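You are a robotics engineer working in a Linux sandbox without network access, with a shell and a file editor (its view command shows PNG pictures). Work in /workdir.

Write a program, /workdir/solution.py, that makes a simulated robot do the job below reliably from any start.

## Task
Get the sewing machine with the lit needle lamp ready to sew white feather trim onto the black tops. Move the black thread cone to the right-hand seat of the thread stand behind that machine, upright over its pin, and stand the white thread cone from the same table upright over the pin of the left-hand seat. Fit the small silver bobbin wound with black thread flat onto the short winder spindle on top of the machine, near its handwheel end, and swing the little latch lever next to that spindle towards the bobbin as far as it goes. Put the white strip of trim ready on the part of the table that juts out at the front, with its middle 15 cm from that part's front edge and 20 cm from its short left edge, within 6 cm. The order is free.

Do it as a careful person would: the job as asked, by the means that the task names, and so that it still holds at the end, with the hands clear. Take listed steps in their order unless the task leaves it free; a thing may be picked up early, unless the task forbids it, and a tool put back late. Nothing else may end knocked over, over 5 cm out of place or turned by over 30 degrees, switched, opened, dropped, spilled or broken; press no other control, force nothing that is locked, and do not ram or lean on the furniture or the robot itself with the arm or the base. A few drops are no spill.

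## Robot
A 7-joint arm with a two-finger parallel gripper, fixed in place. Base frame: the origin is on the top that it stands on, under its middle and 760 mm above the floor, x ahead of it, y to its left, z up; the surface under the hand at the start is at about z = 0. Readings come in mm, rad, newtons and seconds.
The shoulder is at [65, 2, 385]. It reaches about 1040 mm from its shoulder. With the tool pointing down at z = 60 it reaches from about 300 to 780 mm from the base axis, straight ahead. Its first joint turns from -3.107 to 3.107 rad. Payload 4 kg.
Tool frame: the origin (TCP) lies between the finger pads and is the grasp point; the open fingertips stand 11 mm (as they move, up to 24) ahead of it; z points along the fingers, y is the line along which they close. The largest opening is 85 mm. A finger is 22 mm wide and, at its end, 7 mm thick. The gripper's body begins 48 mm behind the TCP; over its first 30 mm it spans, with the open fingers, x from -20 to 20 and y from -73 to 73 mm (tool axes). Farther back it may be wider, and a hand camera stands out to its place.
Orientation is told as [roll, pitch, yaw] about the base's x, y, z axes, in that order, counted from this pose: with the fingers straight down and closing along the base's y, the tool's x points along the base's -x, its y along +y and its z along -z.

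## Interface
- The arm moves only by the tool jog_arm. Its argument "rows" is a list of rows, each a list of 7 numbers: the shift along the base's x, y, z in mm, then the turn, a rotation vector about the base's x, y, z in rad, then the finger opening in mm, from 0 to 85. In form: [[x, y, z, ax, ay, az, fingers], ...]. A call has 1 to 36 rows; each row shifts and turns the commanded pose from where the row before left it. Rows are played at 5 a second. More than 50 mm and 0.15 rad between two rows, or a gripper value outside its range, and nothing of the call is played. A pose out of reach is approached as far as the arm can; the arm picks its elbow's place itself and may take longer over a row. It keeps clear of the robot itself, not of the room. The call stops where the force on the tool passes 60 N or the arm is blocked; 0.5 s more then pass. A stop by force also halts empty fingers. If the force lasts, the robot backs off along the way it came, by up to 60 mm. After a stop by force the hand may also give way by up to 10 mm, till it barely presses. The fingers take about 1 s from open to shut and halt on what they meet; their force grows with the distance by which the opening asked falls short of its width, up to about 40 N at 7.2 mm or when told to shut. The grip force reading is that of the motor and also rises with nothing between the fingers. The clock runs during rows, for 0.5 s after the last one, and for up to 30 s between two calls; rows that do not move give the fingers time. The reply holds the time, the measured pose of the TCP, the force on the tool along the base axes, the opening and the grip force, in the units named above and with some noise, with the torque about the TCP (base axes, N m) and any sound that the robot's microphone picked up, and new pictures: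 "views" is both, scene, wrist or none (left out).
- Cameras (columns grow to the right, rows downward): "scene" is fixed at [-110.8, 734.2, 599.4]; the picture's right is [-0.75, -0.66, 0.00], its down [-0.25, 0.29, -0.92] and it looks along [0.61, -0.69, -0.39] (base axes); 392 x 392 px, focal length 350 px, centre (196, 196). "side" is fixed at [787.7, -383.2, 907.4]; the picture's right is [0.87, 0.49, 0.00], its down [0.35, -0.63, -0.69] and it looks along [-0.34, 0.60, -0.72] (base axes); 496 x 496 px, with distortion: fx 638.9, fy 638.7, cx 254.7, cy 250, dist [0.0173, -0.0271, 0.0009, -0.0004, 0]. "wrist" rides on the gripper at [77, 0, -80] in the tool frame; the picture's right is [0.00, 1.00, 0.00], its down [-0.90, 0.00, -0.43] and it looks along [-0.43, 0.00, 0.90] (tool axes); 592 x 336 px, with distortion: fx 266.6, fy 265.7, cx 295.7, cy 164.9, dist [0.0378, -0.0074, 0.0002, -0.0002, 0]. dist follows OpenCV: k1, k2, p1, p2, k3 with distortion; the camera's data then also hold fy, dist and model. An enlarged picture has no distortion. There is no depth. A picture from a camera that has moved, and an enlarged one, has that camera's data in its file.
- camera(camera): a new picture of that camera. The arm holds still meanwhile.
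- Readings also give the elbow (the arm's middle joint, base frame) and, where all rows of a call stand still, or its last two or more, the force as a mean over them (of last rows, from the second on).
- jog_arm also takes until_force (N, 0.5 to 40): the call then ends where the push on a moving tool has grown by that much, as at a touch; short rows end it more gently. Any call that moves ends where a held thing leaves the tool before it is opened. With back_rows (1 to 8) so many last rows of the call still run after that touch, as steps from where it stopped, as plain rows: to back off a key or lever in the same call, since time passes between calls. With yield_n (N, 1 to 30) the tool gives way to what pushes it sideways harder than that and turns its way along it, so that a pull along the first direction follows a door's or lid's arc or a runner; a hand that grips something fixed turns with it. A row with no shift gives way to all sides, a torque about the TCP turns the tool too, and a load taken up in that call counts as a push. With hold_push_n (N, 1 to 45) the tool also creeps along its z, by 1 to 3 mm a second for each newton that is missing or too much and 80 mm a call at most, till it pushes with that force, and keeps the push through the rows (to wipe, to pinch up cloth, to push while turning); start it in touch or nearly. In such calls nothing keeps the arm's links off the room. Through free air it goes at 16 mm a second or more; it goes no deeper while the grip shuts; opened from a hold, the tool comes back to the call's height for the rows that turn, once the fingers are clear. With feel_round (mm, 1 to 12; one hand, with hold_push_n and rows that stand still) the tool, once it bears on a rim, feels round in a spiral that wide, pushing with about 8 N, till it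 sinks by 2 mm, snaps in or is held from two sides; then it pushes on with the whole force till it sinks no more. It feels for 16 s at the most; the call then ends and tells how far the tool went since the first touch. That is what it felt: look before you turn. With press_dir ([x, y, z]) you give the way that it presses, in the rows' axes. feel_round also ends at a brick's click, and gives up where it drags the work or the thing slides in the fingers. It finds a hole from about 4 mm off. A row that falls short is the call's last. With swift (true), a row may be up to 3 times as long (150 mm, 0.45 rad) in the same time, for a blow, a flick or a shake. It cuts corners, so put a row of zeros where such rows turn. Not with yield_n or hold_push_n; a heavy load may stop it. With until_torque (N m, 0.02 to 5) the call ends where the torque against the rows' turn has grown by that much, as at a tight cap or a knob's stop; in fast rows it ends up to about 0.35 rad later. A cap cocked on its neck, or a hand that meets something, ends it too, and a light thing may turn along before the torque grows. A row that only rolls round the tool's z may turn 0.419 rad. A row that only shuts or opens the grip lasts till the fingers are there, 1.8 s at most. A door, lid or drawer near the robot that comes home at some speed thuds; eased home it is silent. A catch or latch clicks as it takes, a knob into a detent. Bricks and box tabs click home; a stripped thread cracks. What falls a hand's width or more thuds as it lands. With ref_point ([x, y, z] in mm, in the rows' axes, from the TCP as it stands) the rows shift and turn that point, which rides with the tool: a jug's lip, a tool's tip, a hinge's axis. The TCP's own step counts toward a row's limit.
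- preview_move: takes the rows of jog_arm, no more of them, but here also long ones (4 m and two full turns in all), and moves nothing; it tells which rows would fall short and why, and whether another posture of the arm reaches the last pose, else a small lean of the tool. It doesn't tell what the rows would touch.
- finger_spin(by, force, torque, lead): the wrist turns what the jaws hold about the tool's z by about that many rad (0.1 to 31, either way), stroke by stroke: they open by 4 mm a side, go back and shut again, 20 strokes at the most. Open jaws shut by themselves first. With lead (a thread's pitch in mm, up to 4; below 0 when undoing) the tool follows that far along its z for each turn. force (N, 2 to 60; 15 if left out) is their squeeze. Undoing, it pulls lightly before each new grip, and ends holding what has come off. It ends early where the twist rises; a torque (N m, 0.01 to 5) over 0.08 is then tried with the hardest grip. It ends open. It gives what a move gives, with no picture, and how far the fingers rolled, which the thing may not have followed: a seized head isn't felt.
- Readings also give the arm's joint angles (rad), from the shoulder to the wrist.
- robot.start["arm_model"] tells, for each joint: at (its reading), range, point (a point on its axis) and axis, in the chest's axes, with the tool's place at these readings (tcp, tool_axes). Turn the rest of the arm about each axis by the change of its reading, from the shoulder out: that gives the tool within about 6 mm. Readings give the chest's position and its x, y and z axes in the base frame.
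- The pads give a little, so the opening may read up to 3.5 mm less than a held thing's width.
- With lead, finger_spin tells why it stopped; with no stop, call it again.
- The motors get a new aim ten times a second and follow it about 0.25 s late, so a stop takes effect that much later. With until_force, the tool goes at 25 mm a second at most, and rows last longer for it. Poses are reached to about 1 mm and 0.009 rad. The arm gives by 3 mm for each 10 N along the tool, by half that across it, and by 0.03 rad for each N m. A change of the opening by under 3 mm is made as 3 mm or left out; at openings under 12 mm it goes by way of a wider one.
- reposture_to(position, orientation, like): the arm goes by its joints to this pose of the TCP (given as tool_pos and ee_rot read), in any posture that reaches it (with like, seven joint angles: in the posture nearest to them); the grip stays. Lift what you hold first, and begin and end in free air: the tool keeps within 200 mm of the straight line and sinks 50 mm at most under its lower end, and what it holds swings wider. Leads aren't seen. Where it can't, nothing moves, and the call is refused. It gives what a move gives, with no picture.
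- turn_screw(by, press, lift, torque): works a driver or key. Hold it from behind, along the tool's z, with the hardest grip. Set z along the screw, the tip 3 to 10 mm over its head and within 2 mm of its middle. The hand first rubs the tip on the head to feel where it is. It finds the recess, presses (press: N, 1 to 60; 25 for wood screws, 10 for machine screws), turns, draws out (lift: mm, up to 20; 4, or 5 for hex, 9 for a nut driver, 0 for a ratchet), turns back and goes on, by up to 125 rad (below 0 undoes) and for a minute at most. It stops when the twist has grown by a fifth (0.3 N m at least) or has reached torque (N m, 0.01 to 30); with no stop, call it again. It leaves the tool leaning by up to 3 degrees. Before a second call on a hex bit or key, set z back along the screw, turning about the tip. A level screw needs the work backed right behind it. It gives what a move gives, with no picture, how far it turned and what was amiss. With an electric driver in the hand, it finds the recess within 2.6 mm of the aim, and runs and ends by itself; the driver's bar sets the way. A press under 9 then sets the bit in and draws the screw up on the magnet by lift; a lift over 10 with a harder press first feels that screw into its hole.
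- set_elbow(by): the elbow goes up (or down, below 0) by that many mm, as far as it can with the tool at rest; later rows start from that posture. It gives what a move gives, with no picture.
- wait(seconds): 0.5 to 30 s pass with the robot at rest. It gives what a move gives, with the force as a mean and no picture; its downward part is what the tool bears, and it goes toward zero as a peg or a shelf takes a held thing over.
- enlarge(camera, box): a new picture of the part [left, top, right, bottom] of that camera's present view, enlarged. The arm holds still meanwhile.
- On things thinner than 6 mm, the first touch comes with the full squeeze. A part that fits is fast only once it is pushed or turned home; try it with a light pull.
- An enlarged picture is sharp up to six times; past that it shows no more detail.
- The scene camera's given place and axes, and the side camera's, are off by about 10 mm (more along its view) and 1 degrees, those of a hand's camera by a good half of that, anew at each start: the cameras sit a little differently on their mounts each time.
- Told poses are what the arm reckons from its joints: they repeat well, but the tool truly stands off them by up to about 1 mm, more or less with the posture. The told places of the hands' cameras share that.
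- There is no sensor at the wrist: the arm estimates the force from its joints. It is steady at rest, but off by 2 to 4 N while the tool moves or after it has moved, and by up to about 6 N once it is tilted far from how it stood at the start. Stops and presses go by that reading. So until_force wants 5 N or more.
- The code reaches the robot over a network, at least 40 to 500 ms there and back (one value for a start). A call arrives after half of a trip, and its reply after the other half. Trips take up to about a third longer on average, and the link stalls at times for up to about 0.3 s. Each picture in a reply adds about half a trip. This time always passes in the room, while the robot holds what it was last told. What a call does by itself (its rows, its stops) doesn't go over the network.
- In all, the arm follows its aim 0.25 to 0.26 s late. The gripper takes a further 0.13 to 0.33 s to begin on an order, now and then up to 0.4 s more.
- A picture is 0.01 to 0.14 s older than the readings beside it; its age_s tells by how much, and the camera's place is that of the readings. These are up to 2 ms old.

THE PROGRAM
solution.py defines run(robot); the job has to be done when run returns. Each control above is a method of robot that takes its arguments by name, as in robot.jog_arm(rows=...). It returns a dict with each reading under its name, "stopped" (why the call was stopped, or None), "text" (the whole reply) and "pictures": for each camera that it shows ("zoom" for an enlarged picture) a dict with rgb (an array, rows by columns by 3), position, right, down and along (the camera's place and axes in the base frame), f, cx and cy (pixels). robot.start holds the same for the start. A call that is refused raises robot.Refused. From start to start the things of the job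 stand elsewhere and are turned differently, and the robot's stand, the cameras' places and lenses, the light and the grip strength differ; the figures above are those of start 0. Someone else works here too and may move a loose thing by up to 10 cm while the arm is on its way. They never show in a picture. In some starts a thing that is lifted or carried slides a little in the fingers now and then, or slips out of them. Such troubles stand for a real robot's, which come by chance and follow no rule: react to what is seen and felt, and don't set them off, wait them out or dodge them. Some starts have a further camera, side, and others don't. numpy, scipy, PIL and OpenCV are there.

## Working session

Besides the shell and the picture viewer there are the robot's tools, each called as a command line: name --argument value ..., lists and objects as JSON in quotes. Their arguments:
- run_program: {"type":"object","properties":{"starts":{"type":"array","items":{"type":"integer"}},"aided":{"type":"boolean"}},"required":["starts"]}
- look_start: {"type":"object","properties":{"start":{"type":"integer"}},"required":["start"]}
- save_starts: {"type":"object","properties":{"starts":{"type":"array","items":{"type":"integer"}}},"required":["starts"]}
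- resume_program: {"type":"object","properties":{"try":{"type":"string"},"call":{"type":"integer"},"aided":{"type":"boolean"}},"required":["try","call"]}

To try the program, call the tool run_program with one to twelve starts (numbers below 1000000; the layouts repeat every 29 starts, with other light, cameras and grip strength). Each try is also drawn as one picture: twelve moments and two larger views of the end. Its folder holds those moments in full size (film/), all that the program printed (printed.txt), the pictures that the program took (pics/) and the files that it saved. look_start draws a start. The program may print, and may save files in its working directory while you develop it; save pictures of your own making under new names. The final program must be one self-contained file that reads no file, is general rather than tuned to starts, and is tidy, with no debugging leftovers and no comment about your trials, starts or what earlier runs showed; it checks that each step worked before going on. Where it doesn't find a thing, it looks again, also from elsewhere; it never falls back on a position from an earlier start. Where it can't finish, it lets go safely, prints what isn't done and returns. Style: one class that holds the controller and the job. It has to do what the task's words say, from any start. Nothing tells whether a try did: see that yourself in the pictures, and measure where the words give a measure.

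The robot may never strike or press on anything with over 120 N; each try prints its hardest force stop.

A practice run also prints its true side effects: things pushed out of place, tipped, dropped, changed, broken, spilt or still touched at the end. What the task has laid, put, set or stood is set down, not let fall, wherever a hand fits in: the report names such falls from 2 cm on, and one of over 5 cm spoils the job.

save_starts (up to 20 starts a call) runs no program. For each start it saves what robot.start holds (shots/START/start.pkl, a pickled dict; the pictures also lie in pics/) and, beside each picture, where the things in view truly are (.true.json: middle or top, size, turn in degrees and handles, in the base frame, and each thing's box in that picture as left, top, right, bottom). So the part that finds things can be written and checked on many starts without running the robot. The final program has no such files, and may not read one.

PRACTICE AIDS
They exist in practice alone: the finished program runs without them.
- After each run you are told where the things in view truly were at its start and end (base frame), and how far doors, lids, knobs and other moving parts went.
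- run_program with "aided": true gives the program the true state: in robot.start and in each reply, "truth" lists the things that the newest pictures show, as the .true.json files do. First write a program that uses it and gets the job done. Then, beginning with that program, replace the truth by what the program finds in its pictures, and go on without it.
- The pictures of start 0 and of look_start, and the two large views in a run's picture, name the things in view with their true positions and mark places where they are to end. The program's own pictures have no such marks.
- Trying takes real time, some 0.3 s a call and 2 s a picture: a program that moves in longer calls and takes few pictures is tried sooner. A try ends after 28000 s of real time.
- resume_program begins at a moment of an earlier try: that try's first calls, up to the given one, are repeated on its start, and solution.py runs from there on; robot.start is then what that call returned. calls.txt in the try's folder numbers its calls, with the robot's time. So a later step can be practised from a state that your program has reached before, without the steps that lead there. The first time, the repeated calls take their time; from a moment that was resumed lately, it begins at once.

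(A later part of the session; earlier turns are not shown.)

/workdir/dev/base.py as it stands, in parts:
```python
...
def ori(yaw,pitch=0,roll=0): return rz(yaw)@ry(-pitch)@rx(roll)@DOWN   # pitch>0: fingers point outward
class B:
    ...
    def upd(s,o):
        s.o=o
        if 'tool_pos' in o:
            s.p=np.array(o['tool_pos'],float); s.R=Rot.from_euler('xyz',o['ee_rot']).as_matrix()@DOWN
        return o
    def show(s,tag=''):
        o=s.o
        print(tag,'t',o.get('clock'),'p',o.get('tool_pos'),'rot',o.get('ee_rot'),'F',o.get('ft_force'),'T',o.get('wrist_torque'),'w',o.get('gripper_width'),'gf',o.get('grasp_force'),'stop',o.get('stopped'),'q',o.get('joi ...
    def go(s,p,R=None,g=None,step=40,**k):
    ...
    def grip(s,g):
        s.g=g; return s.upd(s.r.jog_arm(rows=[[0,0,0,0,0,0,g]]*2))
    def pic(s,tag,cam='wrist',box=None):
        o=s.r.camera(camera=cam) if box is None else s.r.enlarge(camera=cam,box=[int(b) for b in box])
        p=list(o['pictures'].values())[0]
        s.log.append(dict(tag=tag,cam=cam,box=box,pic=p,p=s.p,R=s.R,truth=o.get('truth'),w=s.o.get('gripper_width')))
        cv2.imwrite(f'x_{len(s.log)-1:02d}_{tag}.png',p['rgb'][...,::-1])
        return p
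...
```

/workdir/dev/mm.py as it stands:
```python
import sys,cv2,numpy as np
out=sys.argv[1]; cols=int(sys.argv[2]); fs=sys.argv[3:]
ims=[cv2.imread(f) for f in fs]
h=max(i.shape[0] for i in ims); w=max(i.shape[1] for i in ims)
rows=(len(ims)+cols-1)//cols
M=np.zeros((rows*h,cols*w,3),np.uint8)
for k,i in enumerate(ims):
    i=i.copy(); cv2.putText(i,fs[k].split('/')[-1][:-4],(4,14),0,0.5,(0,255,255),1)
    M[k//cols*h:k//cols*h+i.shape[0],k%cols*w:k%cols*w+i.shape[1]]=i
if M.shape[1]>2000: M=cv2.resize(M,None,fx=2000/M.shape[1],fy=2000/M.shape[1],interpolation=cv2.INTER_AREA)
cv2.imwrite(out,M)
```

run_program --starts '[12]' --aided true

```text
start 12: the program ran to its end; ended at 16 s after 21 calls; force stops 0; side effects: none; picture: runs/012_start12/film.png
truly, at the start (base frame, mm): thread cone middle [689.0, -3.0, 318.0], turned -135.0 degrees; thread stand second seat top [548.0, -102.0, 260.0], turned -135.0 degrees; thread cone middle [242.0, 315.0, 58.0], turned -76.0 degrees; thread stand first seat top [689.0, -3.0, 260.0], turned -135.0 degrees; bobbin middle [356.0, 363.0, 5.0], turned 18.0 degrees; winder spindle top [612.0, 237.0, 226.0], turned -135.0 degrees; bobbin winder latch middle [593.0, 212.0, 233.0], turned to 0.0 degrees (shut 0.0, open 26.0); feather trim middle [177.0, 106.0, 1.0], its own corners [[78.0, 186.0, 1.0], [261.0, 11.0, 2.0], [279.0, 35.0, 1.0], [101.0, 206.0, 1.0]], 100% lying open; sewing table front strip top [99.0, 85.0, 0.0], turned -135.0 degrees; power switch middle [525.0, 242.0, 176.0], turned to 14.0 degrees (shut -14.0, open 14.0); winder spindle middle [612.0, 237.0, 225.0], turned to 0.0 degrees (shut 0.0, open 360.0); handwheel middle [511.0, 137.0, 150.0], turned to 0.0 degrees (shut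 0.0, open 360.0)
truly, at the end (base frame, mm): thread cone middle [689.0, -3.0, 318.0], turned -135.0 degrees; thread stand second seat top [548.0, -102.0, 260.0], turned -135.0 degrees; thread cone middle [242.0, 315.0, 58.0], turned -76.0 degrees; thread stand first seat top [689.0, -3.0, 260.0], turned -135.0 degrees; bobbin middle [356.0, 363.0, 5.0], turned 18.0 degrees; winder spindle top [612.0, 237.0, 226.0], turned -135.0 degrees; bobbin winder latch middle [593.0, 212.0, 233.0], turned to 0.0 degrees (shut 0.0, open 26.0); feather trim middle [177.0, 106.0, 1.0], its own corners [[78.0, 186.0, 1.0], [261.0, 11.0, 2.0], [279.0, 35.0, 1.0], [101.0, 206.0, 1.0]], 100% lying open; sewing table front strip top [99.0, 85.0, 0.0], turned -135.0 degrees; power switch middle [525.0, 242.0, 176.0], turned to 14.0 degrees (shut -14.0, open 14.0); needle lamp button middle [550.0, 265.0, 176.0], slid to -0.0 (shut 0.0, open 3.0); reverse lever middle [517.0, 262.0, 56.0], turned to -0.0 degrees (shut 0.0, open 24.0); stitch length dial middle [546.0, 260.0, 98.0], turned to 0.0 degrees (shut -90.0, open 90.0); sew button middle [570.0, 285.0, 176.0], slid to -0.0 (shut 0.0, open 3.0); feather trim middle [331.0, 65.0, 1.0], its own corners [[409.0, 169.0, 1.0], [227.0, -13.0, 1.0], [247.0, -36.0, 1.0], [432.0, 149.0, 1.0]], 100% lying open; winder spindle middle [612.0, 237.0, 225.0], turned to 0.0 degrees (shut 0.0, open 360.0)
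truly, parts that move: bobbin winder latch turns from 0 (shut) to 26 (open) degrees: 0 at the start, 0 to 0 on the way, 0 at the end; power switch turns from -14 (shut) to 14 (open) degrees: 14 at the start, 14 to 14 on the way, 14 at the end; winder spindle turns from 0 (shut) to 360 (open) degrees: 0 at the start, 0 to 0 on the way, 0 at the end; handwheel turns from 0 (shut) to 360 (open) degrees: 0 at the start, 0 to 0 on the way, 0 at the end; needle lamp button slides from 0 (shut) to 3 (open) mm: -0 at the start, -0 to -0 on the way, -0 at the end; sew button slides from 0 (shut) to 3 (open) mm: -0 at the start, -0 to -0 on the way, -0 at the end; stitch length dial turns from -90 (shut) to 90 (open) degrees: 0 at the start, 0 to 0 on the way, 0 at the end; reverse lever turns from 0 (shut) to 24 (open) degrees: -0 at the start, -0 to -0 on the way, -0 at the end
53.   0.] 30 would fall short: row 1, 2 (row 1: the arm would meet the robot's body; short by 4.0 mm and 0.0 rad; no clear posture reaches the last pose from here; it does with the tool turned by [0.157, 0.157, -0.122] rad about the base axes)
0.25 [135. 153.   0.] 40 would fall short: row 1, 2 (row 1: the arm would meet the robot's body; short by 4.0 mm and 0.017 rad; another posture of the arm reaches the last pose)
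0.5 [180. 110.   0.] 10 would fall short: row 1, 2 (row 1: joint 4 at its end (1 is at the shoulder); short by 19.0 mm and 0.0 rad; no clear posture reaches the last pose from here; it does with the tool turned by [0.175, 0.175, -0.052] rad about the bas
0.5 [180. 110.   0.] 20 every row is in reach
0.5 [180. 110.   0.] 30 every row is in reach
0.5 [180. 110.   0.] 40 every row is in reach
0.8 [234.  58.   0.] 10 every row is in reach
0.8 [234.  58.   0.] 20 every row is in reach
0.8 [234.  58.   0.] 30 every row is in reach
0.8 [234.  58.   0.] 40 every row is in reach
```

```bash
cd /workdir; for r in 011_start1 011_start6 010_start12; do echo $r; wc -l runs/$r/calls.txt; tail -28 runs/$r/calls.txt | cut -c1-110 | head -14; done; grep -v '^$' runs/012_start12/printed.txt | head -8 | cut -c1-600
```

```text
011_start1
118 runs/011_start1/calls.txt
91 127.7 s jog_arm
92 131.9 s jog_arm
93 132.6 s jog_arm
94 134.3 s jog_arm
95 136.7 s jog_arm
96 138.4 s jog_arm
97 138.4 s enlarge
98 140.4 s jog_arm
99 143.1 s jog_arm
100 145.9 s jog_arm
101 145.9 s camera
102 148.3 s jog_arm
103 148.3 s camera
104 149.1 s jog_arm
011_start6
119 runs/011_start6/calls.txt
92 161.4 s jog_arm
93 164.0 s jog_arm
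94 168.4 s jog_arm
95 169.4 s jog_arm
96 170.7 s jog_arm
97 173.1 s jog_arm
98 174.3 s jog_arm
99 174.6 s enlarge
100 176.9 s jog_arm
101 179.8 s jog_arm
102 182.8 s jog_arm
103 183.0 s camera
104 185.9 s jog_arm
105 186.1 s camera
010_start12
120 runs/010_start12/calls.txt
93 169.5 s jog_arm
94 173.9 s jog_arm
95 174.9 s jog_arm
96 176.3 s jog_arm
97 178.9 s jog_arm
98 180.1 s jog_arm
99 180.5 s enlarge
100 182.6 s jog_arm
101 185.8 s jog_arm
102 188.7 s jog_arm
103 189.1 s camera
104 192.1 s jog_arm
105 192.4 s camera
106 193.5 s jog_arm
{'name': 'feather trim', 'centre': [177.0, 106.0, 1.0], 'corners': [[261.0, 11.0, 2.0], [279.0, 35.0, 1.0], [101.0, 206.0, 1.0], [78.0, 186.0, 1.0]], 'top_z': 2.0, 'own_corners': [[78.0, 186.0, 1.0], [261.0, 11.0, 2.0], [279.0, 35.0, 1.0], [101.0, 206.0, 1.0]], 'lies_open': 1.0}
mid t 10.3 p [330.0, 249.6, 200.1] rot [-0.002, -0.178, -2.354] F [0.5, 0.4, -0.2] T [0.02, -0.14, 0.21] w 35.6 gf 0.1 stop None q [0.792, 0.546, 0.065, 1.892, -0.033, 0.881, 0.075] el [217.0, 151.9, 744.0]
{'stopped': None, 'text': "would fall short: row 1, 2 (row 1: the arm would meet the robot's body; short by 18.0 mm and 0.0 rad; no clear posture reaches the last pose from here)", 'would fall short': "row 1, 2 (row 1: the arm would meet the robot's body; short by 18.0 mm and 0.0 rad; no clear posture reaches the last pose from here)", 'truth': [{'name': 'thread cone', 'centre': [689.0, -3.0, 318.0], 'size': [68.0, 68.0, 115.0], 'yaw': -135.0, 'tilt': 0, 'foot_top_z': [260.0, 375.0]}, {'name': 'thread stand second seat', 'top': [548.0, -102.0, 260.0], 'size': [90.0, 90.0], 'yaw': -135.0}, {'na
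0.1 [108. 179.   0.] 10 would fall short: row 1, 2 (row 1: the arm would meet the robot's body; short by 18.0 mm and 0.0 rad; no clear posture reaches the last pose from here)
0.1 [108. 179.   0.] 20 would fall short: row 1, 2 (row 1: the arm would meet the robot's body; short by 22.0 mm and 0.017 rad; no clear posture reaches the last pose from here; it does with the tool turned by [-0.367, 0.367, 0.0] rad about the base axes
0.1 [108. 179.   0.] 30 would fall short: row 1, 2 (row 1: the arm would meet the robot's body; short by 25.0 mm and 0.035 rad; no clear posture reaches the last pose from here; it does with the tool turned by [-0.192, 0.192, 0.0] rad about the base axes
0.1 [108. 179.   0.] 40 would fall short: row 1, 2 (row 1: the arm would meet the robot's body; short by 26.0 mm and 0.052 rad; another posture of the arm reaches the last pose)
0.25 [135. 153.   0.] 10 would fall short: row 1, 2 (row 1: joint 4 at its end (1 is at the shoulder); short by 16.0 mm and 0.0 rad; no clear posture reaches the last pose from here)
```

```bash
cd /workdir; cat > dev/e8.py <<'EOF'
Z=np.array([0,0,1.]); U=np.array([.70711,.70711,0]); V=np.array([.70711,-.70711,0])
def run(robot):
    b=B(robot); b.pic('trim')
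    def T(): 
        ts=[t for t in (b.log[-1]['truth'] if 0 else b.o.get('truth') or []) if t['name']=='feather trim']
        return min(ts,key=lambda t:np.linalg.norm(np.subtract(t['centre'],b.p))) if ts else None
    def rep(tag):
        t=T(); uv=lambda p:np.round([np.dot(p,U),np.dot(p,V),p[2]]).tolist()
        print(tag,'p',uv(b.p),'w',b.o['gripper_width'],(b.o['stopped'] or '')[:50],t and (uv(t['centre']),[uv(c) for c in t['own_corners']],t['top_z'],t['lies_open']))
    ts=[t for t in b.log[-1]['truth'] if t['name']=='feather trim']; t=min(ts,key=lambda t:t['centre'][0])
    m=np.array(t['centre'])*[1,1,0]+U*3; goal=U*(m@U+350)+V*30
    R=ori(-135,22); tz=R[:,2]
    b.go(m+Z*120,R,g=OPEN); b.go(m+Z*15-tz*23,R); b.go(m-Z*5-tz*23,R,step=2,until_force=6); rep('touch')
    b.upd(robot.jog_arm(rows=[[0,0,0,0,0,0,float(g)] for g in (OPEN,OPEN*.66,OPEN*.33,0,0)],hold_push_n=4,press_dir=[0,0,-1])); b.g=0; rep('pinch')
    b.go(b.p+Z*LIFT,R); rep('lift'); z=b.p[2]-(-tz*23)[2]; b.pic('lift','scene')
    def to(X,yaw,lean,step=15):
        Rr=ori(yaw,lean); b.go(X+Z*z-Rr[:,2]*23,Rr,step=step); rep('drag'); b.pic('d','scene')
    for X,yaw,lean in PATH(m,goal): to(X,yaw,lean)
    b.go(b.p-Z*(LIFT-1)); b.grip(OPEN+4); rep('open'); b.go(b.p+Z*100); b.grip(85); b.go([400,300,450],ori(-45,-20)); b.pic('end'); b.pic('end','scene'); b.upd(robot.camera(camera='wrist')); rep('end')
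    print('\n'*1500)
OPEN=30; LIFT=8
def PATH(m,goal): return [(m+U*60-V*25,-135,15),(m+U*200-V*20,-135,0),(goal,-135,-10)]
EOF
cat dev/base.py dev/e8.py > solution.py
```

```text
(no output)
```

resume_program --try "runs/011_start1" --call 100 --aided true

```text
start 1: the program crashed; ended at 176 s after 21 calls; force stops 0; side effects: none; picture: runs/013_start1/film.png
truly, at the start (base frame, mm): thread cone middle [725.0, 32.0, 318.0], turned -135.0 degrees; thread stand second seat top [583.0, -67.0, 260.0], turned -135.0 degrees; thread cone middle [320.0, 383.0, 58.0], turned -109.0 degrees; thread stand first seat top [725.0, 32.0, 260.0], turned -135.0 degrees; bobbin middle [486.0, 301.0, 5.0], turned -51.0 degrees; winder spindle top [647.0, 272.0, 226.0], turned -135.0 degrees; bobbin winder latch middle [629.0, 248.0, 233.0], turned to 0.0 degrees (shut 0.0, open 26.0); feather trim middle [212.0, 141.0, 1.0], its own corners [[114.0, 222.0, 1.0], [296.0, 46.0, 2.0], [315.0, 70.0, 1.0], [137.0, 241.0, 1.0]], 100% lying open; sewing table front strip top [134.0, 120.0, 0.0], turned -135.0 degrees
truly, at the end (base frame, mm): thread cone middle [583.0, -68.0, 318.0], turned -134.0 degrees; thread stand second seat top [583.0, -67.0, 260.0], turned -135.0 degrees; thread cone middle [725.0, 32.0, 318.0], turned -109.0 degrees; thread stand first seat top [725.0, 32.0, 260.0], turned -135.0 degrees; bobbin middle [647.0, 273.0, 231.0], turned 42.0 degrees; winder spindle top [647.0, 272.0, 226.0], turned -135.0 degrees; bobbin winder latch middle [635.0, 251.0, 233.0], turned to 26.0 degrees (shut 0.0, open 26.0); feather trim middle [446.0, 408.0, 1.0], its own corners [[353.0, 484.0, 1.0], [528.0, 319.0, 1.0], [545.0,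 343.0, 1.0], [377.0, 503.0, 1.0]], 100% lying open; sewing table front strip top [134.0, 120.0, 0.0], turned -135.0 degrees; power switch middle [561.0, 277.0, 176.0], turned to 14.0 degrees (shut -14.0, open 14.0); needle lamp button middle [585.0, 300.0, 176.0], slid to -0.0 (shut 0.0, open 3.0); winder spindle middle [647.0, 272.0, 225.0], turned to 0.2 degrees (shut 0.0, open 360.0); sew button middle [606.0, 321.0, 176.0], slid to -0.0 (shut 0.0, open 3.0); handwheel middle [547.0, 172.0, 150.0], turned to 0.0 degrees (shut 0.0, open 360.0); stitch length dial middle [582.0, 295.0, 98.0], turned to 0.0 degrees (shut -90.0, open 90.0); reverse lever middle [552.0, 297.0, 56.0], turned to -0.0 degrees (shut 0.0, open 24.0)
truly, parts that move: bobbin winder latch turns from 0 (shut) to 26 (open) degrees: 0 at the start, 0 to 26 on the way, 26 at the end; power switch turns from -14 (shut) to 14 (open) degrees: 14 at the start, 14 to 14 on the way, 14 at the end; winder spindle turns from 0 (shut) to 360 (open) degrees: 0 at the start, 0 to 0.3 on the way, 0.2 at the end; needle lamp button slides from 0 (shut) to 3 (open) mm: -0 at the start, -0 to -0 on the way, -0 at the end; handwheel turns from 0 (shut) to 360 (open) degrees: 0 at the start, 0 to 0 on the way, 0 at the end; sew button slides from 0 (shut) to 3 (open) mm: -0 at the start, -0 to -0 on the way, -0 at the end; stitch length dial turns from -90 (shut) to 90 (open) degrees: 0 at the start, 0 to 0 on the way, 0 at the end; reverse lever turns from 0 (shut) to 24 (open) degrees: -0 at the start, -0 to -0 on the way, -0 at the end
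touch p [262.0, 51.0, 27.0] w 30.4 stopped in row 7: the force on the tool changed by ([250.0, 51.0, 1.0], [[238.0, -76.0, 1.0], [243.0, 177.0, 2.0], [272.0, 173.0, 1.0], [267.0, -74.0, 1.0]], 2.0, 1.0)
pinch p [262.0, 51.0, 27.0] w 2.0  ([253.0, 51.0, 2.0], [[240.0, -64.0, 1.0], [253.0, 165.0, 1.0], [282.0, 159.0, 1.0], [271.0, -60.0, 1.0]], 18.0, 1.0)
lift p [262.0, 51.0, 33.0] w 2.0  ([253.0, 51.0, 2.0], [[239.0, -62.0, 1.0], [251.0, 165.0, 1.0], [280.0, 158.0, 1.0], [269.0, -59.0, 1.0]], 23.0, 1.0)
drag p [318.0, 24.0, 34.0] w 2.0  ([298.0, 25.0, 2.0], [[262.0, -77.0, 1.0], [286.0, 134.0, 1.0], [316.0, 135.0, 1.0], [291.0, -83.0, 1.0]], 21.0, 1.0)
drag p [451.0, 31.0, 35.0] w 2.0  ([449.0, 30.0, 2.0], [[433.0, -82.0, 1.0], [440.0, 144.0, 1.0], [470.0, 141.0, 1.0], [462.0, -81.0, 1.0]], 21.0, 1.0)
drag p [599.0, 30.0, 35.0] w 2.0  ([604.0, 30.0, 2.0], [[588.0, -83.0, 1.0], [597.0, 144.0, 1.0], [626.0, 140.0, 1.0], [619.0, -81.0, 1.0]], 22.0, 1.0)
open p [599.0, 30.0, 28.0] w 34.0  ([604.0, 27.0, 1.0], [[592.0, -93.0, 1.0], [599.0, 148.0, 1.0], [628.0, 143.0, 1.0], [622.0, -89.0, 1.0]], 12.0, 1.0)
Traceback (most recent call last):
  File "solution.py", line 59, in run
    b.go(b.p-Z*(LIFT-1)); b.grip(OPEN+4); rep('open'); b.go(b.p+Z*100); b.grip(85); b.go([400,300,450],ori(-45,-20)); b.pic('end'); b.pic('end','scene'); b.upd(robot.camera(camera='wrist')); rep('end')
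                                                                                                                                                                                               ~~~^^^^^^^
  File "solution.py", line 49, in rep
    print(tag,'p',uv(b.p),'w',b.o['gripper_width'],(b.o['stopped'] or '')[:50],t and (uv(t['centre']),[uv(c) for c in t['own_corners']],t['top_z'],t['lies_open']))
                              ~~~^^^^^^^^^^^^^^^^^
KeyError: 'gripper_width'
```

```bash
cd /workdir; sed -i "s/b.upd(robot.camera(camera='wrist')); rep('end')/b.upd(robot.wait(seconds=.5)); rep('end')/; s/^def PATH.*/def PATH(m,goal): return [(m+U*70-V*25,-135,15),(m+U*180-V*20,-135,0),(m+U*260-V*20,-90,0),(goal,-45,0)]/" dev/e8.py; cat dev/base.py dev/e8.py > solution.py
```

```text
(no output)
```

resume_program --try "runs/010_start12" --call 102 --aided true

```text
start 12: the program ran to its end; ended at 227 s after 23 calls; force stops 0; side effects: none; picture: runs/014_start12/film.png
truly, at the start (base frame, mm): thread cone middle [689.0, -3.0, 318.0], turned -135.0 degrees; thread stand second seat top [548.0, -102.0, 260.0], turned -135.0 degrees; thread cone middle [242.0, 315.0, 58.0], turned -76.0 degrees; thread stand first seat top [689.0, -3.0, 260.0], turned -135.0 degrees; bobbin middle [356.0, 363.0, 5.0], turned 18.0 degrees; winder spindle top [612.0, 237.0, 226.0], turned -135.0 degrees; bobbin winder latch middle [593.0, 212.0, 233.0], turned to 0.0 degrees (shut 0.0, open 26.0); feather trim middle [177.0, 106.0, 1.0], its own corners [[78.0, 186.0, 1.0], [261.0, 11.0, 2.0], [279.0, 35.0, 1.0], [101.0, 206.0, 1.0]], 100% lying open; sewing table front strip top [99.0, 85.0, 0.0], turned -135.0 degrees; power switch middle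 [525.0, 242.0, 176.0], turned to 14.0 degrees (shut -14.0, open 14.0); winder spindle middle [612.0, 237.0, 225.0], turned to 0.0 degrees (shut 0.0, open 360.0); handwheel middle [511.0, 137.0, 150.0], turned to 0.0 degrees (shut 0.0, open 360.0)
truly, at the end (base frame, mm): thread cone middle [548.0, -102.0, 318.0], turned -135.0 degrees; thread stand second seat top [548.0, -102.0, 260.0], turned -135.0 degrees; thread cone middle [689.0, -2.0, 318.0], turned -75.0 degrees; thread stand first seat top [689.0, -3.0, 260.0], turned -135.0 degrees; bobbin middle [611.0, 237.0, 231.0], turned 115.0 degrees; winder spindle top [612.0, 237.0, 226.0], turned -135.0 degrees; bobbin winder latch middle [600.0, 215.0, 233.0], turned to 26.0 degrees (shut 0.0, open 26.0); feather trim middle [414.0, 369.0, 2.0], its own corners [[336.0, 280.0, 1.0], [504.0, 445.0, 1.0], [481.0, 464.0, 1.0], [318.0, 305.0, 1.0]], 100% lying open; sewing table front strip top [99.0, 85.0, 0.0], turned -135.0 degrees; power switch middle [525.0, 242.0, 176.0], turned to 14.0 degrees (shut -14.0, open 14.0); needle lamp button middle [550.0, 265.0, 176.0], slid to -0.0 (shut 0.0, open 3.0); winder spindle middle [612.0, 237.0, 225.0], turned to -341.0 degrees (shut 0.0, open 360.0); sew button middle [570.0, 285.0, 176.0], slid to -0.0 (shut 0.0, open 3.0); handwheel middle [511.0, 137.0, 150.0], turned to 0.0 degrees (shut 0.0, open 360.0); stitch length dial middle [546.0, 260.0, 98.0], turned to 0.0 degrees (shut -90.0, open 90.0); reverse lever middle [517.0, 262.0, 56.0], turned to -0.0 degrees (shut 0.0, open 24.0)
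truly, parts that move: bobbin winder latch turns from 0 (shut) to 26 (open) degrees: 0 at the start, 0 to 26 on the way, 26 at the end; power switch turns from -14 (shut) to 14 (open) degrees: 14 at the start, 14 to 14 on the way, 14 at the end; winder spindle turns from 0 (shut) to 360 (open) degrees: 0 at the start, -341.2 to 0 on the way, -341 at the end; handwheel turns from 0 (shut) to 360 (open) degrees: 0 at the start, 0 to 0 on the way, 0 at the end; needle lamp button slides from 0 (shut) to 3 (open) mm: -0 at the start, -0 to -0 on the way, -0 at the end; sew button slides from 0 (shut) to 3 (open) mm: -0 at the start, -0 to -0 on the way, -0 at the end; stitch length dial turns from -90 (shut) to 90 (open) degrees: 0 at the start, 0 to 0 on the way, 0 at the end; reverse lever turns from 0 (shut) to 24 (open) degrees: -0 at the start, -0 to -0 on the way, -0 at the end
], [[191.0, -64.0, 1.0], [200.0, 163.0, 1.0], [229.0, 157.0, 1.0], [221.0, -59.0, 1.0]], 24.0, 1.0)
drag p [279.0, 25.0, 34.0] w 2.1  ([260.0, 26.0, 2.0], [[228.0, -78.0, 1.0], [245.0, 134.0, 1.0], [274.0, 136.0, 1.0], [257.0, -84.0, 1.0]], 22.0, 1.0)
drag p [384.0, 30.0, 34.0] w 2.1  ([378.0, 30.0, 2.0], [[360.0, -81.0, 1.0], [370.0, 144.0, 1.0], [399.0, 141.0, 1.0], [390.0, -81.0, 1.0]], 20.0, 0.98)
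drag p [463.0, 31.0, 34.0] w 2.1  ([460.0, 33.0, 2.0], [[372.0, -38.0, 1.0], [532.0, 122.0, 1.0], [552.0, 99.0, 1.0], [395.0, -57.0, 1.0]], 20.0, 1.0)
drag p [553.0, 30.0, 35.0] w 2.1  ([554.0, 32.0, 2.0], [[440.0, 35.0, 1.0], [665.0, 48.0, 1.0], [665.0, 18.0, 1.0], [445.0, 6.0, 1.0]], 21.0, 1.0)
open p [553.0, 30.0, 28.0] w 34.0  ([554.0, 32.0, 2.0], [[436.0, 40.0, 1.0], [671.0, 42.0, 1.0], [668.0, 12.0, 1.0], [441.0, 9.0, 1.0]], 15.0, 1.0)
end p [495.0, 71.0, 450.0] w 85.1  ([554.0, 32.0, 2.0], [[436.0, 40.0, 1.0], [671.0, 42.0, 1.0], [668.0, 12.0, 1.0], [441.0, 9.0, 1.0]], 15.0, 1.0)
```

```bash
cd /workdir; ls runs/014_start12/ runs/013_start1; python dev/mm.py dev/a.png 2 runs/013_start1/x_0[56]_end.png runs/014_start12/x_0[67]_end.png
```

```text
runs/013_start1:
calls.txt
film
film.png
pics
printed.txt
solution.py
x_00_trim.png
x_01_lift.png
x_02_d.png
x_03_d.png
x_04_d.png
x_05_end.png
x_06_end.png

runs/014_start12/:
calls.txt
film
film.png
pics
printed.txt
solution.py
x_00_trim.png
x_01_lift.png
x_02_d.png
x_03_d.png
x_04_d.png
x_05_d.png
x_06_end.png
x_07_end.png
```

View /workdir/dev/a.png

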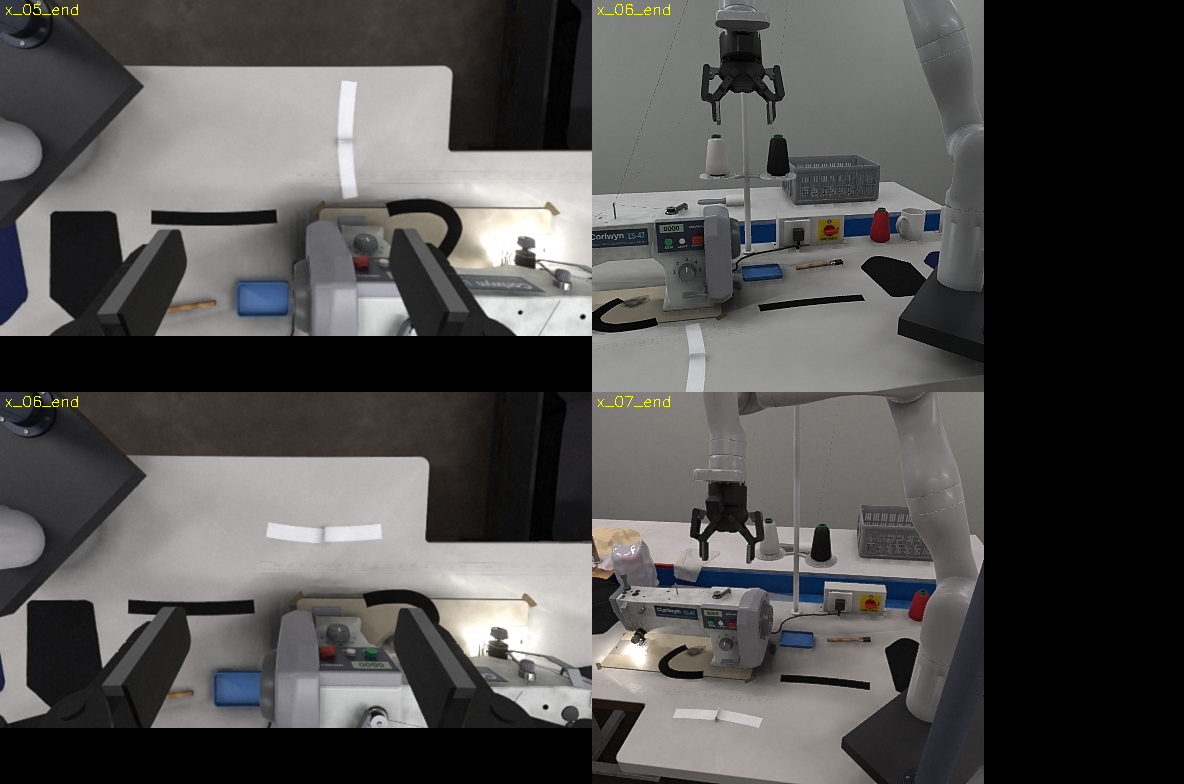

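```bash
cd /workdir
python - <<'EOF'
import pickle,numpy as np
np.set_printoptions(precision=3,suppress=True)
L=pickle.load(open('runs/011_start6/log.pkl','rb'))
for i in (0,3):
    e=L[i]; p=e['pic']; print({k:(v if k!='rgb' else v.shape) for k,v in p.items()}); print(e['p'],e['box'], e['R'].T@(p['position']-e['p']), e['R'].T@p['along'], e['R'].T@p['right'])
for r in ('010_start12','011_start1','011_start2','011_start4','011_start41','011_start7'):
    L=pickle.load(open(f'runs/{r}/log.pkl','rb')); p=L[0]['pic']; print(r,p['f'],p['fy'],p['cx'],p['cy'],p['dist'],[e['tag'] for e in L][-3:], p['rgb'].mean((0,1)))
EOF
```

```text
{'position': array([369.1, 280.1, 622. ]), 'right': array([0.708, 0.706, 0.002]), 'down': array([ 0.703, -0.705,  0.088]), 'along': array([ 0.064, -0.061, -0.996]), 'f': 266.6, 'cx': 295.7, 'cy': 164.9, 'fy': 265.7, 'dist': array([ 0.038, -0.007,  0.   , -0.   ,  0.   ]), 'model': 'radial', 'age_s': 0.02, 'rgb': (336, 592, 3)}
[399.8 249.4 519.8] None [ 76.314   0.135 -80.66 ] [-0.43  -0.     0.903] [0. 1. 0.]
{'position': array([628.2, 337.3, 426.9]), 'right': array([0.709, 0.705, 0.002]), 'down': array([ 0.635, -0.64 ,  0.433]), 'along': array([ 0.306, -0.306, -0.902]), 'f': 1415.3, 'cx': 183.4, 'cy': 392.5, 'age_s': 0.032, 'rgb': (335, 592, 3)}
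[682.5 283.4 346.5] [np.float64(262.7358025540154), np.float64(91.95723279026592), np.float64(372.7358025540154), np.float64(154.2172327902659)] [ 76.185  -0.397 -80.706] [-0.429  0.     0.903] [0. 1. 0.]
010_start12 266.6 265.7 295.7 164.9 [ 0.038 -0.007  0.    -0.     0.   ] ['trim', 'trimabove', 'end'] [106.722 104.746 104.799]
011_start1 266.6 265.7 295.7 164.9 [ 0.038 -0.007  0.    -0.     0.   ] ['trim', 'trimabove', 'end'] [98.004 96.714 96.811]
011_start2 266.6 265.7 295.7 164.9 [ 0.038 -0.007  0.    -0.     0.   ] ['lost', 'lost', 'lost'] [111.831 108.887 109.823]
011_start4 266.6 265.7 295.7 164.9 [ 0.038 -0.007  0.    -0.     0.   ] ['trim', 'trimabove', 'end'] [94.604 93.309 93.547]
011_start41 266.6 265.7 295.7 164.9 [ 0.038 -0.007  0.    -0.     0.   ] ['lost', 'lost', 'lost'] [106.316 100.829  99.837]
011_start7 266.6 265.7 295.7 164.9 [ 0.038 -0.007  0.    -0.     0.   ] ['lost', 'lost', 'lost'] [110.585 104.362 101.217]
```

```bash
mkdir -p /workdir/src; cd /workdir; cat > src/a_head.py <<'EOF'
"""Gets the sewing machine ready: two thread cones, the bobbin, its latch and the trim.

Lengths are in mm, angles in degrees unless they are named otherwise, and places
in the robot's base frame. Everything is found with the camera on the hand.
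"""
import itertools
from types import SimpleNamespace

import cv2
import numpy as np
from scipy.optimize import least_squares
from scipy.spatial.transform import Rotation

UP = np.array([0.0, 0.0, 1.0])
FLAT = np.array([1.0, 1.0, 0.0])

# The robot.
FINGERS_DOWN = np.diag([-1.0, 1.0, -1.0])
LENS_ON_TOOL = np.array([77.0, 0.0, -80.0])
LENS_AXES = np.array([[0.0, 1.0, 0.0], [-0.902, 0.0, -0.431], [-0.431, 0.0, 0.902]]).T
SHOULDER = np.array([65.0, 2.0, 385.0])
WRIST_BEHIND_TCP = 310.0
WRIST_REACH = (305.0, 712.0)
WIDE_OPEN = 85.0

# The things of the job.
CONE_HEIGHT, CONE_FOOT_RADIUS = 115.0, 34.0
TUBE_RADIUS, TUBE_LENGTH = 13.5, 9.0
SEAT_RADIUS, SEAT_PIN_HEIGHT = 45.0, 70.0
BOBBIN_RADIUS, BOBBIN_HEIGHT, BOBBIN_HOLE_RADIUS = 10.5, 9.0, 3.1
WINDER_RADIUS, SPINDLE_HEIGHT = 12.0, 11.0
TRIM_WIDTH = 30.0


def unit(vector):
    return vector / np.linalg.norm(vector, axis=-1, keepdims=True)


def heading(yaw):
    """The level unit vector (or vectors) at this yaw."""
    yaw = np.radians(yaw)
    return np.stack([np.cos(yaw), np.sin(yaw), np.zeros_like(yaw)], -1)


def yaw_of(vector):
    return float(np.degrees(np.arctan2(vector[1], vector[0])))


def wrapped(angle, period=360.0):
    return (angle + period / 2) % period - period / 2


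def level_distance(a, b):
    return float(np.linalg.norm((a - b)[:2]))


def attitude(yaw, lean=0.0):
    """The tool's axes with the fingers down, leaning so that they point towards yaw."""
    return Rotation.from_euler("ZY", [yaw, -lean], degrees=True).as_matrix() @ FINGERS_DOWN


class Job:
EOF
cat > src/c_geom.py <<'EOF'
    # ------------------------------------------------------------------ pictures and their geometry

    def as_view(self, picture):
        """A hand camera's picture without distortion, with a mask of what the fingers leave free."""
        focal = np.array([picture["f"], picture.get("fy", picture["f"])], float)
        centre = np.array([picture["cx"], picture["cy"]], float)
        rgb = np.asarray(picture["rgb"], np.float32)
        free = np.ones(rgb.shape[:2], np.float32)
        if "dist" in picture:
            lens = np.array([[focal[0], 0, centre[0]], [0, focal[1], centre[1]], [0, 0, 1]])
            rgb, free = (cv2.undistort(a, lens, np.asarray(picture["dist"], float)) for a in (rgb, free))
        for side in (-1, 1):
            inner = self.width / 2 - 1
            corners = np.array([[x, side * (inner + y), z] for x in (-14, 14) for y, z in
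                                ((0, self.tip_length() + 3), (16, self.tip_length() + 3), (0, -30), (48, -30))])
            seen = (corners - LENS_ON_TOOL) @ LENS_AXES
            outline = cv2.convexHull((seen[:, :2] / seen[:, 2:] * focal + centre).astype(np.int32))
            cv2.fillConvexPoly(free, outline, 0)
        axes = Rotation.from_matrix(np.array([picture[k] for k in ("right", "down", "along")], float).T)
        return SimpleNamespace(rgb=rgb, grey=rgb.mean(2), free=free, focal=focal, centre=centre,
                               origin=np.array(picture["position"], float), axes=axes.as_matrix())

    def lens_pose(self, view, mount=None):
        """Place and axes of the camera, corrected by how it truly sits on its mount."""
        mount = self.mount if mount is None else mount
        return view.origin + view.axes @ mount[:3], view.axes @ Rotation.from_rotvec(mount[3:]).as_matrix()

    def project(self, view, points):
        origin, axes = self.lens_pose(view)
        seen = (points - origin) @ axes
        return seen[..., :2] / np.maximum(seen[..., 2:], 1.0) * view.focal + view.centre

    def ray(self, view, pixels, mount=None):
        origin, axes = self.lens_pose(view, mount)
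        flat = (np.asarray(pixels, float) - view.centre) / view.focal
        return origin, unit(np.concatenate([flat, np.ones_like(flat[..., :1])], -1) @ axes.T)

    def on_level(self, view, pixels, height):
        """Where the rays through these pixels meet the level plane at this height."""
        origin, along = self.ray(view, pixels)
        return origin + along * (height - origin[2]) / np.minimum(along[..., 2:], -1e-3)

    def triangulate(self, sightings):
        """The point nearest to the rays of (view, pixel) pairs, and by how much they miss it at most."""
        rays = [self.ray(view, pixel) for view, pixel in sightings]
        across = [np.eye(3) - np.outer(along, along) for _, along in rays]
        point = np.linalg.lstsq(sum(across), sum(m @ origin for m, (origin, _) in zip(across, rays)), rcond=None)[0]
        return point, max(np.linalg.norm(m @ (point - origin)) for m, (origin, _) in zip(across, rays))

    def sample(self, view, points, layer=None):
        """A layer of the view (grey, if none is given) at a 2-D array of points, and which of them show."""
        pixels = self.project(view, points).astype(np.float32)
        values = cv2.remap(view.grey if layer is None else layer, pixels, None, cv2.INTER_LINEAR,
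                           borderMode=cv2.BORDER_REPLICATE)
        return values, cv2.remap(view.free, pixels, None, cv2.INTER_LINEAR) > 0.99

    @staticmethod
    def grid(centre, half, pitch):
        """A level square of points round centre; columns go along x and rows along y."""
        steps = np.arange(-half, half + pitch / 2, pitch)
        x, y = np.meshgrid(steps, steps)
        return np.asarray(centre, float) + np.stack([x, y, np.zeros_like(x)], -1)

    def ring_map(self, view, points, pitch, radii):
        """For each point of a grid, how well the edges round it follow circles of these radii (up to 1)."""
        grey, shows = self.sample(view, points)
        grey = cv2.GaussianBlur(np.log(grey + 15), (0, 0), 0.8)
        gx, gy = (cv2.Sobel(grey, cv2.CV_32F, *order) / 8 for order in ((1, 0), (0, 1)))
        weight = cv2.erode(shows.astype(np.float32), np.ones((5, 5))) / (gx * gx + gy * gy + 0.012 ** 2)
        half = int(max(radii) / pitch) + 3
        x, y = np.meshgrid(*[np.arange(-half, half + 1.0)] * 2)
        ring = sum(np.exp(-(np.hypot(x, y) - radius / pitch) ** 2) for radius in radii)
        ring, turn = ring / ring.sum(), 2 * np.arctan2(y, x)
        return (cv2.filter2D((gx * gx - gy * gy) * weight, -1, ring * np.cos(turn), borderType=cv2.BORDER_CONSTANT)
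                + cv2.filter2D(2 * gx * gy * weight, -1, ring * np.sin(turn), borderType=cv2.BORDER_CONSTANT))

    def sweep_for_rings(self, views, centre, half, pitch, heights, radii, count):
        """The level rings that all views agree on best, as (score, centre) pairs, best first."""
        points = self.grid(centre * FLAT, half, pitch)
        scores = np.array([np.min([self.ring_map(view, points + UP * height, pitch, radii) for view in views], 0)
                           for height in heights])
        best, level = scores.max(0), scores.argmax(0)
        found = []
        for _ in range(count):
            row, column = np.unravel_index(best.argmax(), best.shape)
            found.append((float(best[row, column]), points[row, column] + UP * heights[level[row, column]]))
            cv2.circle(best, (int(column), int(row)), int(1.5 * max(radii) / pitch), -1.0, -1)
        return found

    def fit_circle(self, view, centre, radius, slack, outward=0, contrast=0.05):
        """Fits a level circle to the edges within slack of the given one.

        outward is 1 where it must get brighter outwards, -1 where darker and 0 for either.
        Gives the centre (at the given height), the radius and the share of the rim that was seen.
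        """
        spokes = heading(np.arange(0.0, 360.0, 5.0))
        pixel = np.linalg.norm(centre - view.origin) / view.focal[0]
        reach = np.arange(max(radius - slack, 0.3 * radius), radius + slack, pixel / 2)
        grey, shows = self.sample(view, centre + spokes[:, None] * reach[:, None])
        grey = cv2.GaussianBlur(np.sqrt(grey / 128), (0, 0), sigmaX=2.0, sigmaY=0.01)
        slope = np.gradient(grey, axis=1) * 6
        slope = (slope * outward if outward else np.abs(slope)) * shows
        middle = slope[:, 1:-1]
        spoke, step = np.nonzero((middle > contrast) & (middle >= slope[:, :-2]) & (middle > slope[:, 2:])
                                 & shows[:, :-2] & shows[:, 2:])
        if len(spoke) < 12:
            return centre, radius, 0.0
        before, peak, after = (slope[spoke, step + k] for k in range(3))
        distance = reach[step + 1] + pixel / 4 * (before - after) / (before - 2 * peak + after)
        edges = spokes[spoke, :2] * distance[:, None]
        tolerance = max(0.7 * pixel, 0.022 * radius)
        shifts = self.grid(np.zeros(3), slack, max(tolerance, slack / 20)).reshape(-1, 3)[:, :2]
        misses = np.linalg.norm(edges - shifts[:, None], axis=2) - radius
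        votes = np.exp(-(misses / (2 * tolerance)) ** 2) @ np.minimum(peak, 4 * contrast)
        fit = least_squares(lambda c: np.append(np.linalg.norm(edges - c[:2], axis=1) - c[2], 0.5 * (c[2] - radius)),
                            [*shifts[votes.argmax()], radius], loss="arctan", f_scale=tolerance)
        agreeing = np.unique(spoke[np.abs(fit.fun[:-1]) < 1.5 * tolerance])
        return centre + [*fit.x[:2], 0], float(fit.x[2]), len(agreeing) / len(spokes)

EOF
cat > dev/off.py <<'EOF'
import pickle,glob,numpy as np,cv2,time,os,re
np.set_printoptions(precision=2,suppress=True,linewidth=170)
src=''.join(open(f).read() for f in sorted(glob.glob('/workdir/src/[a-y]_*.py')))
exec(compile(src,'src','exec'))
RUNS=['010_start12']+['011_start%d'%s for s in (1,2,4,6,7,41)]
def load(r):
    L=pickle.load(open(f'/workdir/runs/{r}/log.pkl','rb')); J=Job.__new__(Job); J.mount=np.zeros(6)
    J.tip_length=lambda w=None: 11+13*(1-(J.width/85)**2.6)
    Vs={}
    for e in L:
        if e['cam']!='wrist': continue
        J.width=e['w'] or 0; v=J.as_view(e['pic']); v.truth=e['truth']; v.e=e; Vs.setdefault(e['tag'],[]).append(v)
    T={}
    for e in L:
        for t in e['truth'] or []:
            if t['name']=='winder spindle' and 'top' not in t: continue
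            T.setdefault(t['name'],t)
    return J,Vs,T
EOF
cat > dev/t1.py <<'EOF'
from off import *
for r in RUNS:
    J,Vs,T=load(r); sp=np.array(T['winder spindle']['top'])
    t=time.time()
    c=J.sweep_for_rings([Vs['O2'][0],Vs['O3'][0]],np.array([600,250,0.]),220,1.2,np.arange(150,320,6.),(11,15),4)
    print(r,sp,[(round(s,2),p) for s,p in c],round(time.time()-t,1))
    for v in Vs['cal']:
        a=J.fit_circle(v,sp,12,8,-1,0.15); b=J.fit_circle(v,a[0],12,1.5,-1,0.1); d=J.fit_circle(v,b[0]-UP*2.5,14,2,1,0.1); print('   ',a[0]-sp,round(a[1],2),round(a[2],2),'|',b[0]-sp,round(b[1],2),round(b[2],2),'|',d[0]-sp,round(d[1],2),round(d[2],2))
EOF
cd dev; python t1.py
```

```text
010_start12 [612. 237. 226.] [(0.76, array([605.6, 240. , 234. ])), (0.33, array([495.2, 226.8, 216. ])), (0.31, array([670.4, 110.4, 306. ])), (0.3, array([716. , 415.2, 210. ]))] 1.4
    [-4.43  0.6   0.  ] 13.18 1.0 | [-4.44  0.59  0.  ] 13.15 1.0 | [-3.73 -0.69 -2.5 ] 13.76 0.4
    [-5.5   1.39  0.  ] 12.91 0.68 | [-5.48  1.37  0.  ] 12.93 0.74 | [-4.58  2.03 -2.5 ] 14.08 0.47
    [1.12 2.46 0.  ] 13.06 1.0 | [1.15 2.45 0.  ] 13.04 1.0 | [ 1.66  2.48 -2.5 ] 14.58 0.65
    [1.87 2.68 0.  ] 13.29 1.0 | [1.89 2.79 0.  ] 13.16 1.0 | [ 1.86  2.51 -2.5 ] 15.25 1.0
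    [-3.91  1.83  0.  ] 12.93 0.85 | [-3.89  1.84  0.  ] 12.93 0.93 | [-5.26  2.23 -2.5 ] 14.16 0.38
    [-5.58 -2.9   0.  ] 13.05 0.47 | [-5.58 -2.92  0.  ] 13.05 0.54 | [-6.16 -2.54 -2.5 ] 15.02 0.57
011_start1 [647. 272. 226.] [(0.76, array([648.8, 267.6, 222. ])), (0.38, array([524. , 177.6, 282. ])), (0.37, array([627.2, 268.8, 258. ])), (0.32, array([716. ,  33.6, 264. ]))] 1.1
    [-1.84 -5.34  0.  ] 13.33 1.0 | [-1.84 -5.37  0.  ] 13.22 0.93 | [-1.   -6.65 -2.5 ] 13.93 0.46
    [-3.21 -8.5   0.  ] 13.52 0.69 | [-3.6 -8.6  0. ] 12.79 0.25 | [-4.98 -7.38 -2.5 ] 13.9 0.28
    [-0.61 -2.72  0.  ] 13.1 1.0 | [-0.59 -2.72  0.  ] 13.09 1.0 | [-0.11 -2.8  -2.5 ] 14.59 0.64
    [-4.2   0.89  0.  ] 13.31 1.0 | [-4.19  0.98  0.  ] 13.22 1.0 | [-4.24  0.73 -2.5 ] 15.26 1.0
    [ 3.2  -1.28  0.  ] 13.25 0.81 | [ 3.45 -1.04  0.  ] 13.0 0.75 | [ 2.16 -0.77 -2.5 ] 14.37 0.35
    [ 1.08 -5.81  0.  ] 13.2 0.56 | [ 1.   -5.76  0.  ] 13.13 0.53 | [ 2.23 -6.46 -2.5 ] 15.46 0.58
011_start2 [647. 272. 226.] [(0.73, array([650. , 274.8, 228. ])), (0.39, array([527.6, 183.6, 282. ])), (0.31, array([596. , 256.8, 222. ])), (0.3, array([699.2,  48. , 288. ]))] 1.0
    [1.1  1.83 0.  ] 13.48 1.0 | [1.14 1.81 0.  ] 13.25 0.75 | [ 1.88  0.48 -2.5 ] 14.11 0.43
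    [-2.16  1.01  0.  ] 11.92 0.26 | [-1.62 -0.56  0.  ] 13.37 0.51 | [-1.59 -0.49 -2.5 ] 15.52 0.68
    [6.69 1.33 0.  ] 11.92 0.53 | [6.66 1.32 0.  ] 11.92 0.4 | [ 6.75  2.14 -2.5 ] 13.97 0.4
    [ 4.61 -0.94  0.  ] 13.5 1.0 | [ 4.67 -0.93  0.  ] 13.19 0.86 | [ 4.56 -1.13 -2.5 ] 15.52 1.0
    [2.69 7.79 0.  ] 13.22 0.71 | [2.69 7.78 0.  ] 13.17 0.82 | [ 1.72  8.17 -2.5 ] 14.55 0.38
    [-2.58 -0.24  0.  ] 13.36 0.46 | [-0.93 -1.2   0.  ] 13.32 0.49 | [-1.   -1.07 -2.5 ] 15.65 0.58
011_start4 [647. 272. 226.] [(0.75, array([658.4, 272.4, 228. ])), (0.33, array([536. , 183.6, 276. ])), (0.32, array([545.6, 220.8, 222. ])), (0.31, array([680. , 273.6, 192. ]))] 1.0
    [8.48 0.22 0.  ] 13.22 0.85 | [8.44 0.17 0.  ] 13.17 1.0 | [ 9.39 -1.06 -2.5 ] 13.85 0.44
    [ 6.91 -2.77  0.  ] 13.22 0.69 | [ 6.93 -2.79  0.  ] 13.21 0.65 | [ 7.05 -2.63 -2.5 ] 15.3 0.74
    [ 7.9  -4.67  0.  ] 13.14 0.75 | [ 7.99 -4.73  0.  ] 13.15 0.76 | [ 8.92 -5.08 -2.5 ] 14.68 0.65
    [ 0.5  -6.05  0.  ] 13.05 1.0 | [ 0.52 -6.03  0.  ] 13.04 1.0 | [ 0.48 -6.22 -2.5 ] 15.04 0.96
    [8.62 7.99 0.  ] 12.52 0.19 | [9.   8.22 0.  ] 12.89 0.47 | [ 9.35  9.61 -2.5 ] 14.32 0.38
    [5.93 4.47 0.  ] 12.9 0.53 | [6.1  4.46 0.  ] 13.02 0.53 | [ 7.37  3.91 -2.5 ] 15.32 0.62
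011_start6 [682. 308. 226.] [(0.73, array([674. , 309.6, 240. ])), (0.47, array([696.8, 314.4, 210. ])), (0.34, array([564.8, 258. , 228. ])), (0.34, array([652.4, 306. , 276. ]))] 1.0
    [-2.13  0.61  0.  ] 13.58 1.0 | [-2.13  0.62  0.  ] 13.29 0.36 | [-2.3   0.73 -2.5 ] 15.78 0.57
    [-2.25  0.14  0.  ] 13.58 1.0 | [-2.25  0.14  0.  ] 12 0.0 | [-1.72 -0.14 -2.5 ] 15.1 0.65
    [6.17 2.88 0.  ] 13.76 0.89 | [6.17 2.88 0.  ] 12 0.0 | [ 4.86  3.24 -2.5 ] 13.7 0.36
    [2.24 5.29 0.  ] 13.98 1.0 | [2.24 5.29 0.  ] 12 0.0 | [ 2.24  5.24 -2.5 ] 15.81 0.49
    [1.36 6.71 0.  ] 13.54 0.69 | [1.33 6.68 0.  ] 13.25 0.21 | [-0.51  7.31 -2.5 ] 14.24 0.28
    [-1.4 -5.9  0. ] 12.21 0.44 | [-1.33 -5.76  0.  ] 12.09 0.32 | [-2.86 -5.86 -2.5 ] 14.86 0.31
011_start7 [647. 272. 226.] [(0.7, array([642.8, 272.4, 222. ])), (0.4, array([520.4, 182.4, 282. ])), (0.31, array([750.8, 343.2, 228. ])), (0.3, array([587.6, 210. , 318. ]))] 1.1
    [-3.89 -0.74  0.  ] 13.25 1.0 | [-3.9  -0.76  0.  ] 13.21 1.0 | [-3.16 -2.   -2.5 ] 13.85 0.42
    [-5.43 -1.91  0.  ] 13.25 0.75 | [-5.43 -1.92  0.  ] 13.23 0.74 | [-5.55 -1.6  -2.5 ] 15.15 0.6
    [0.23 1.5  0.  ] 13.03 1.0 | [0.26 1.49 0.  ] 13.01 1.0 | [ 0.75  1.48 -2.5 ] 14.49 0.62
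    [0.66 4.86 0.  ] 13.37 1.0 | [0.67 4.96 0.  ] 13.18 1.0 | [ 0.64  4.71 -2.5 ] 15.34 1.0
    [-0.68 -0.09  0.  ] 12.88 0.85 | [-0.66 -0.07  0.  ] 12.87 0.93 | [-2.    0.23 -2.5 ] 14.23 0.4
    [-2.04 -4.97  0.  ] 13.31 0.57 | [-2.98 -4.96  0.  ] 12.37 0.32 | [-2.83 -4.53 -2.5 ] 15.29 0.64
011_start41 [612. 237. 226.] [(0.79, array([606.8, 232.8, 222. ])), (0.41, array([800. , 417.6, 192. ])), (0.32, array([766.4, 450. , 156. ])), (0.32, array([671.6, 102. , 306. ]))] 1.0
    [-6.09 -1.66  0.  ] 12.98 1.0 | [-6.08 -1.64  0.  ] 12.98 1.0 | [-6.01 -1.49 -2.5 ] 14.99 1.0
    [-6.86 -0.9   0.  ] 12.98 0.76 | [-6.84 -0.9   0.  ] 12.99 0.71 | [-5.83 -0.15 -2.5 ] 13.99 0.44
    [-3.32  0.89  0.  ] 12.7 1.0 | [-3.31  0.9   0.  ] 12.7 1.0 | [-2.8   0.82 -2.5 ] 14.1 0.69
    [-0.65  3.14  0.  ] 13.01 1.0 | [-0.64  3.12  0.  ] 13.02 1.0 | [-0.72  2.95 -2.5 ] 14.98 1.0
    [-3.6 -5.   0. ] 12.86 0.69 | [-3.62 -5.01  0.  ] 12.86 0.89 | [-4.81 -4.6  -2.5 ] 13.98 0.46
    [-5.77 -4.52  0.  ] 12.56 0.44 | [-5.9  -4.84  0.  ] 12.88 0.53 | [-6.65 -5.24 -2.5 ] 15.51 0.43
```

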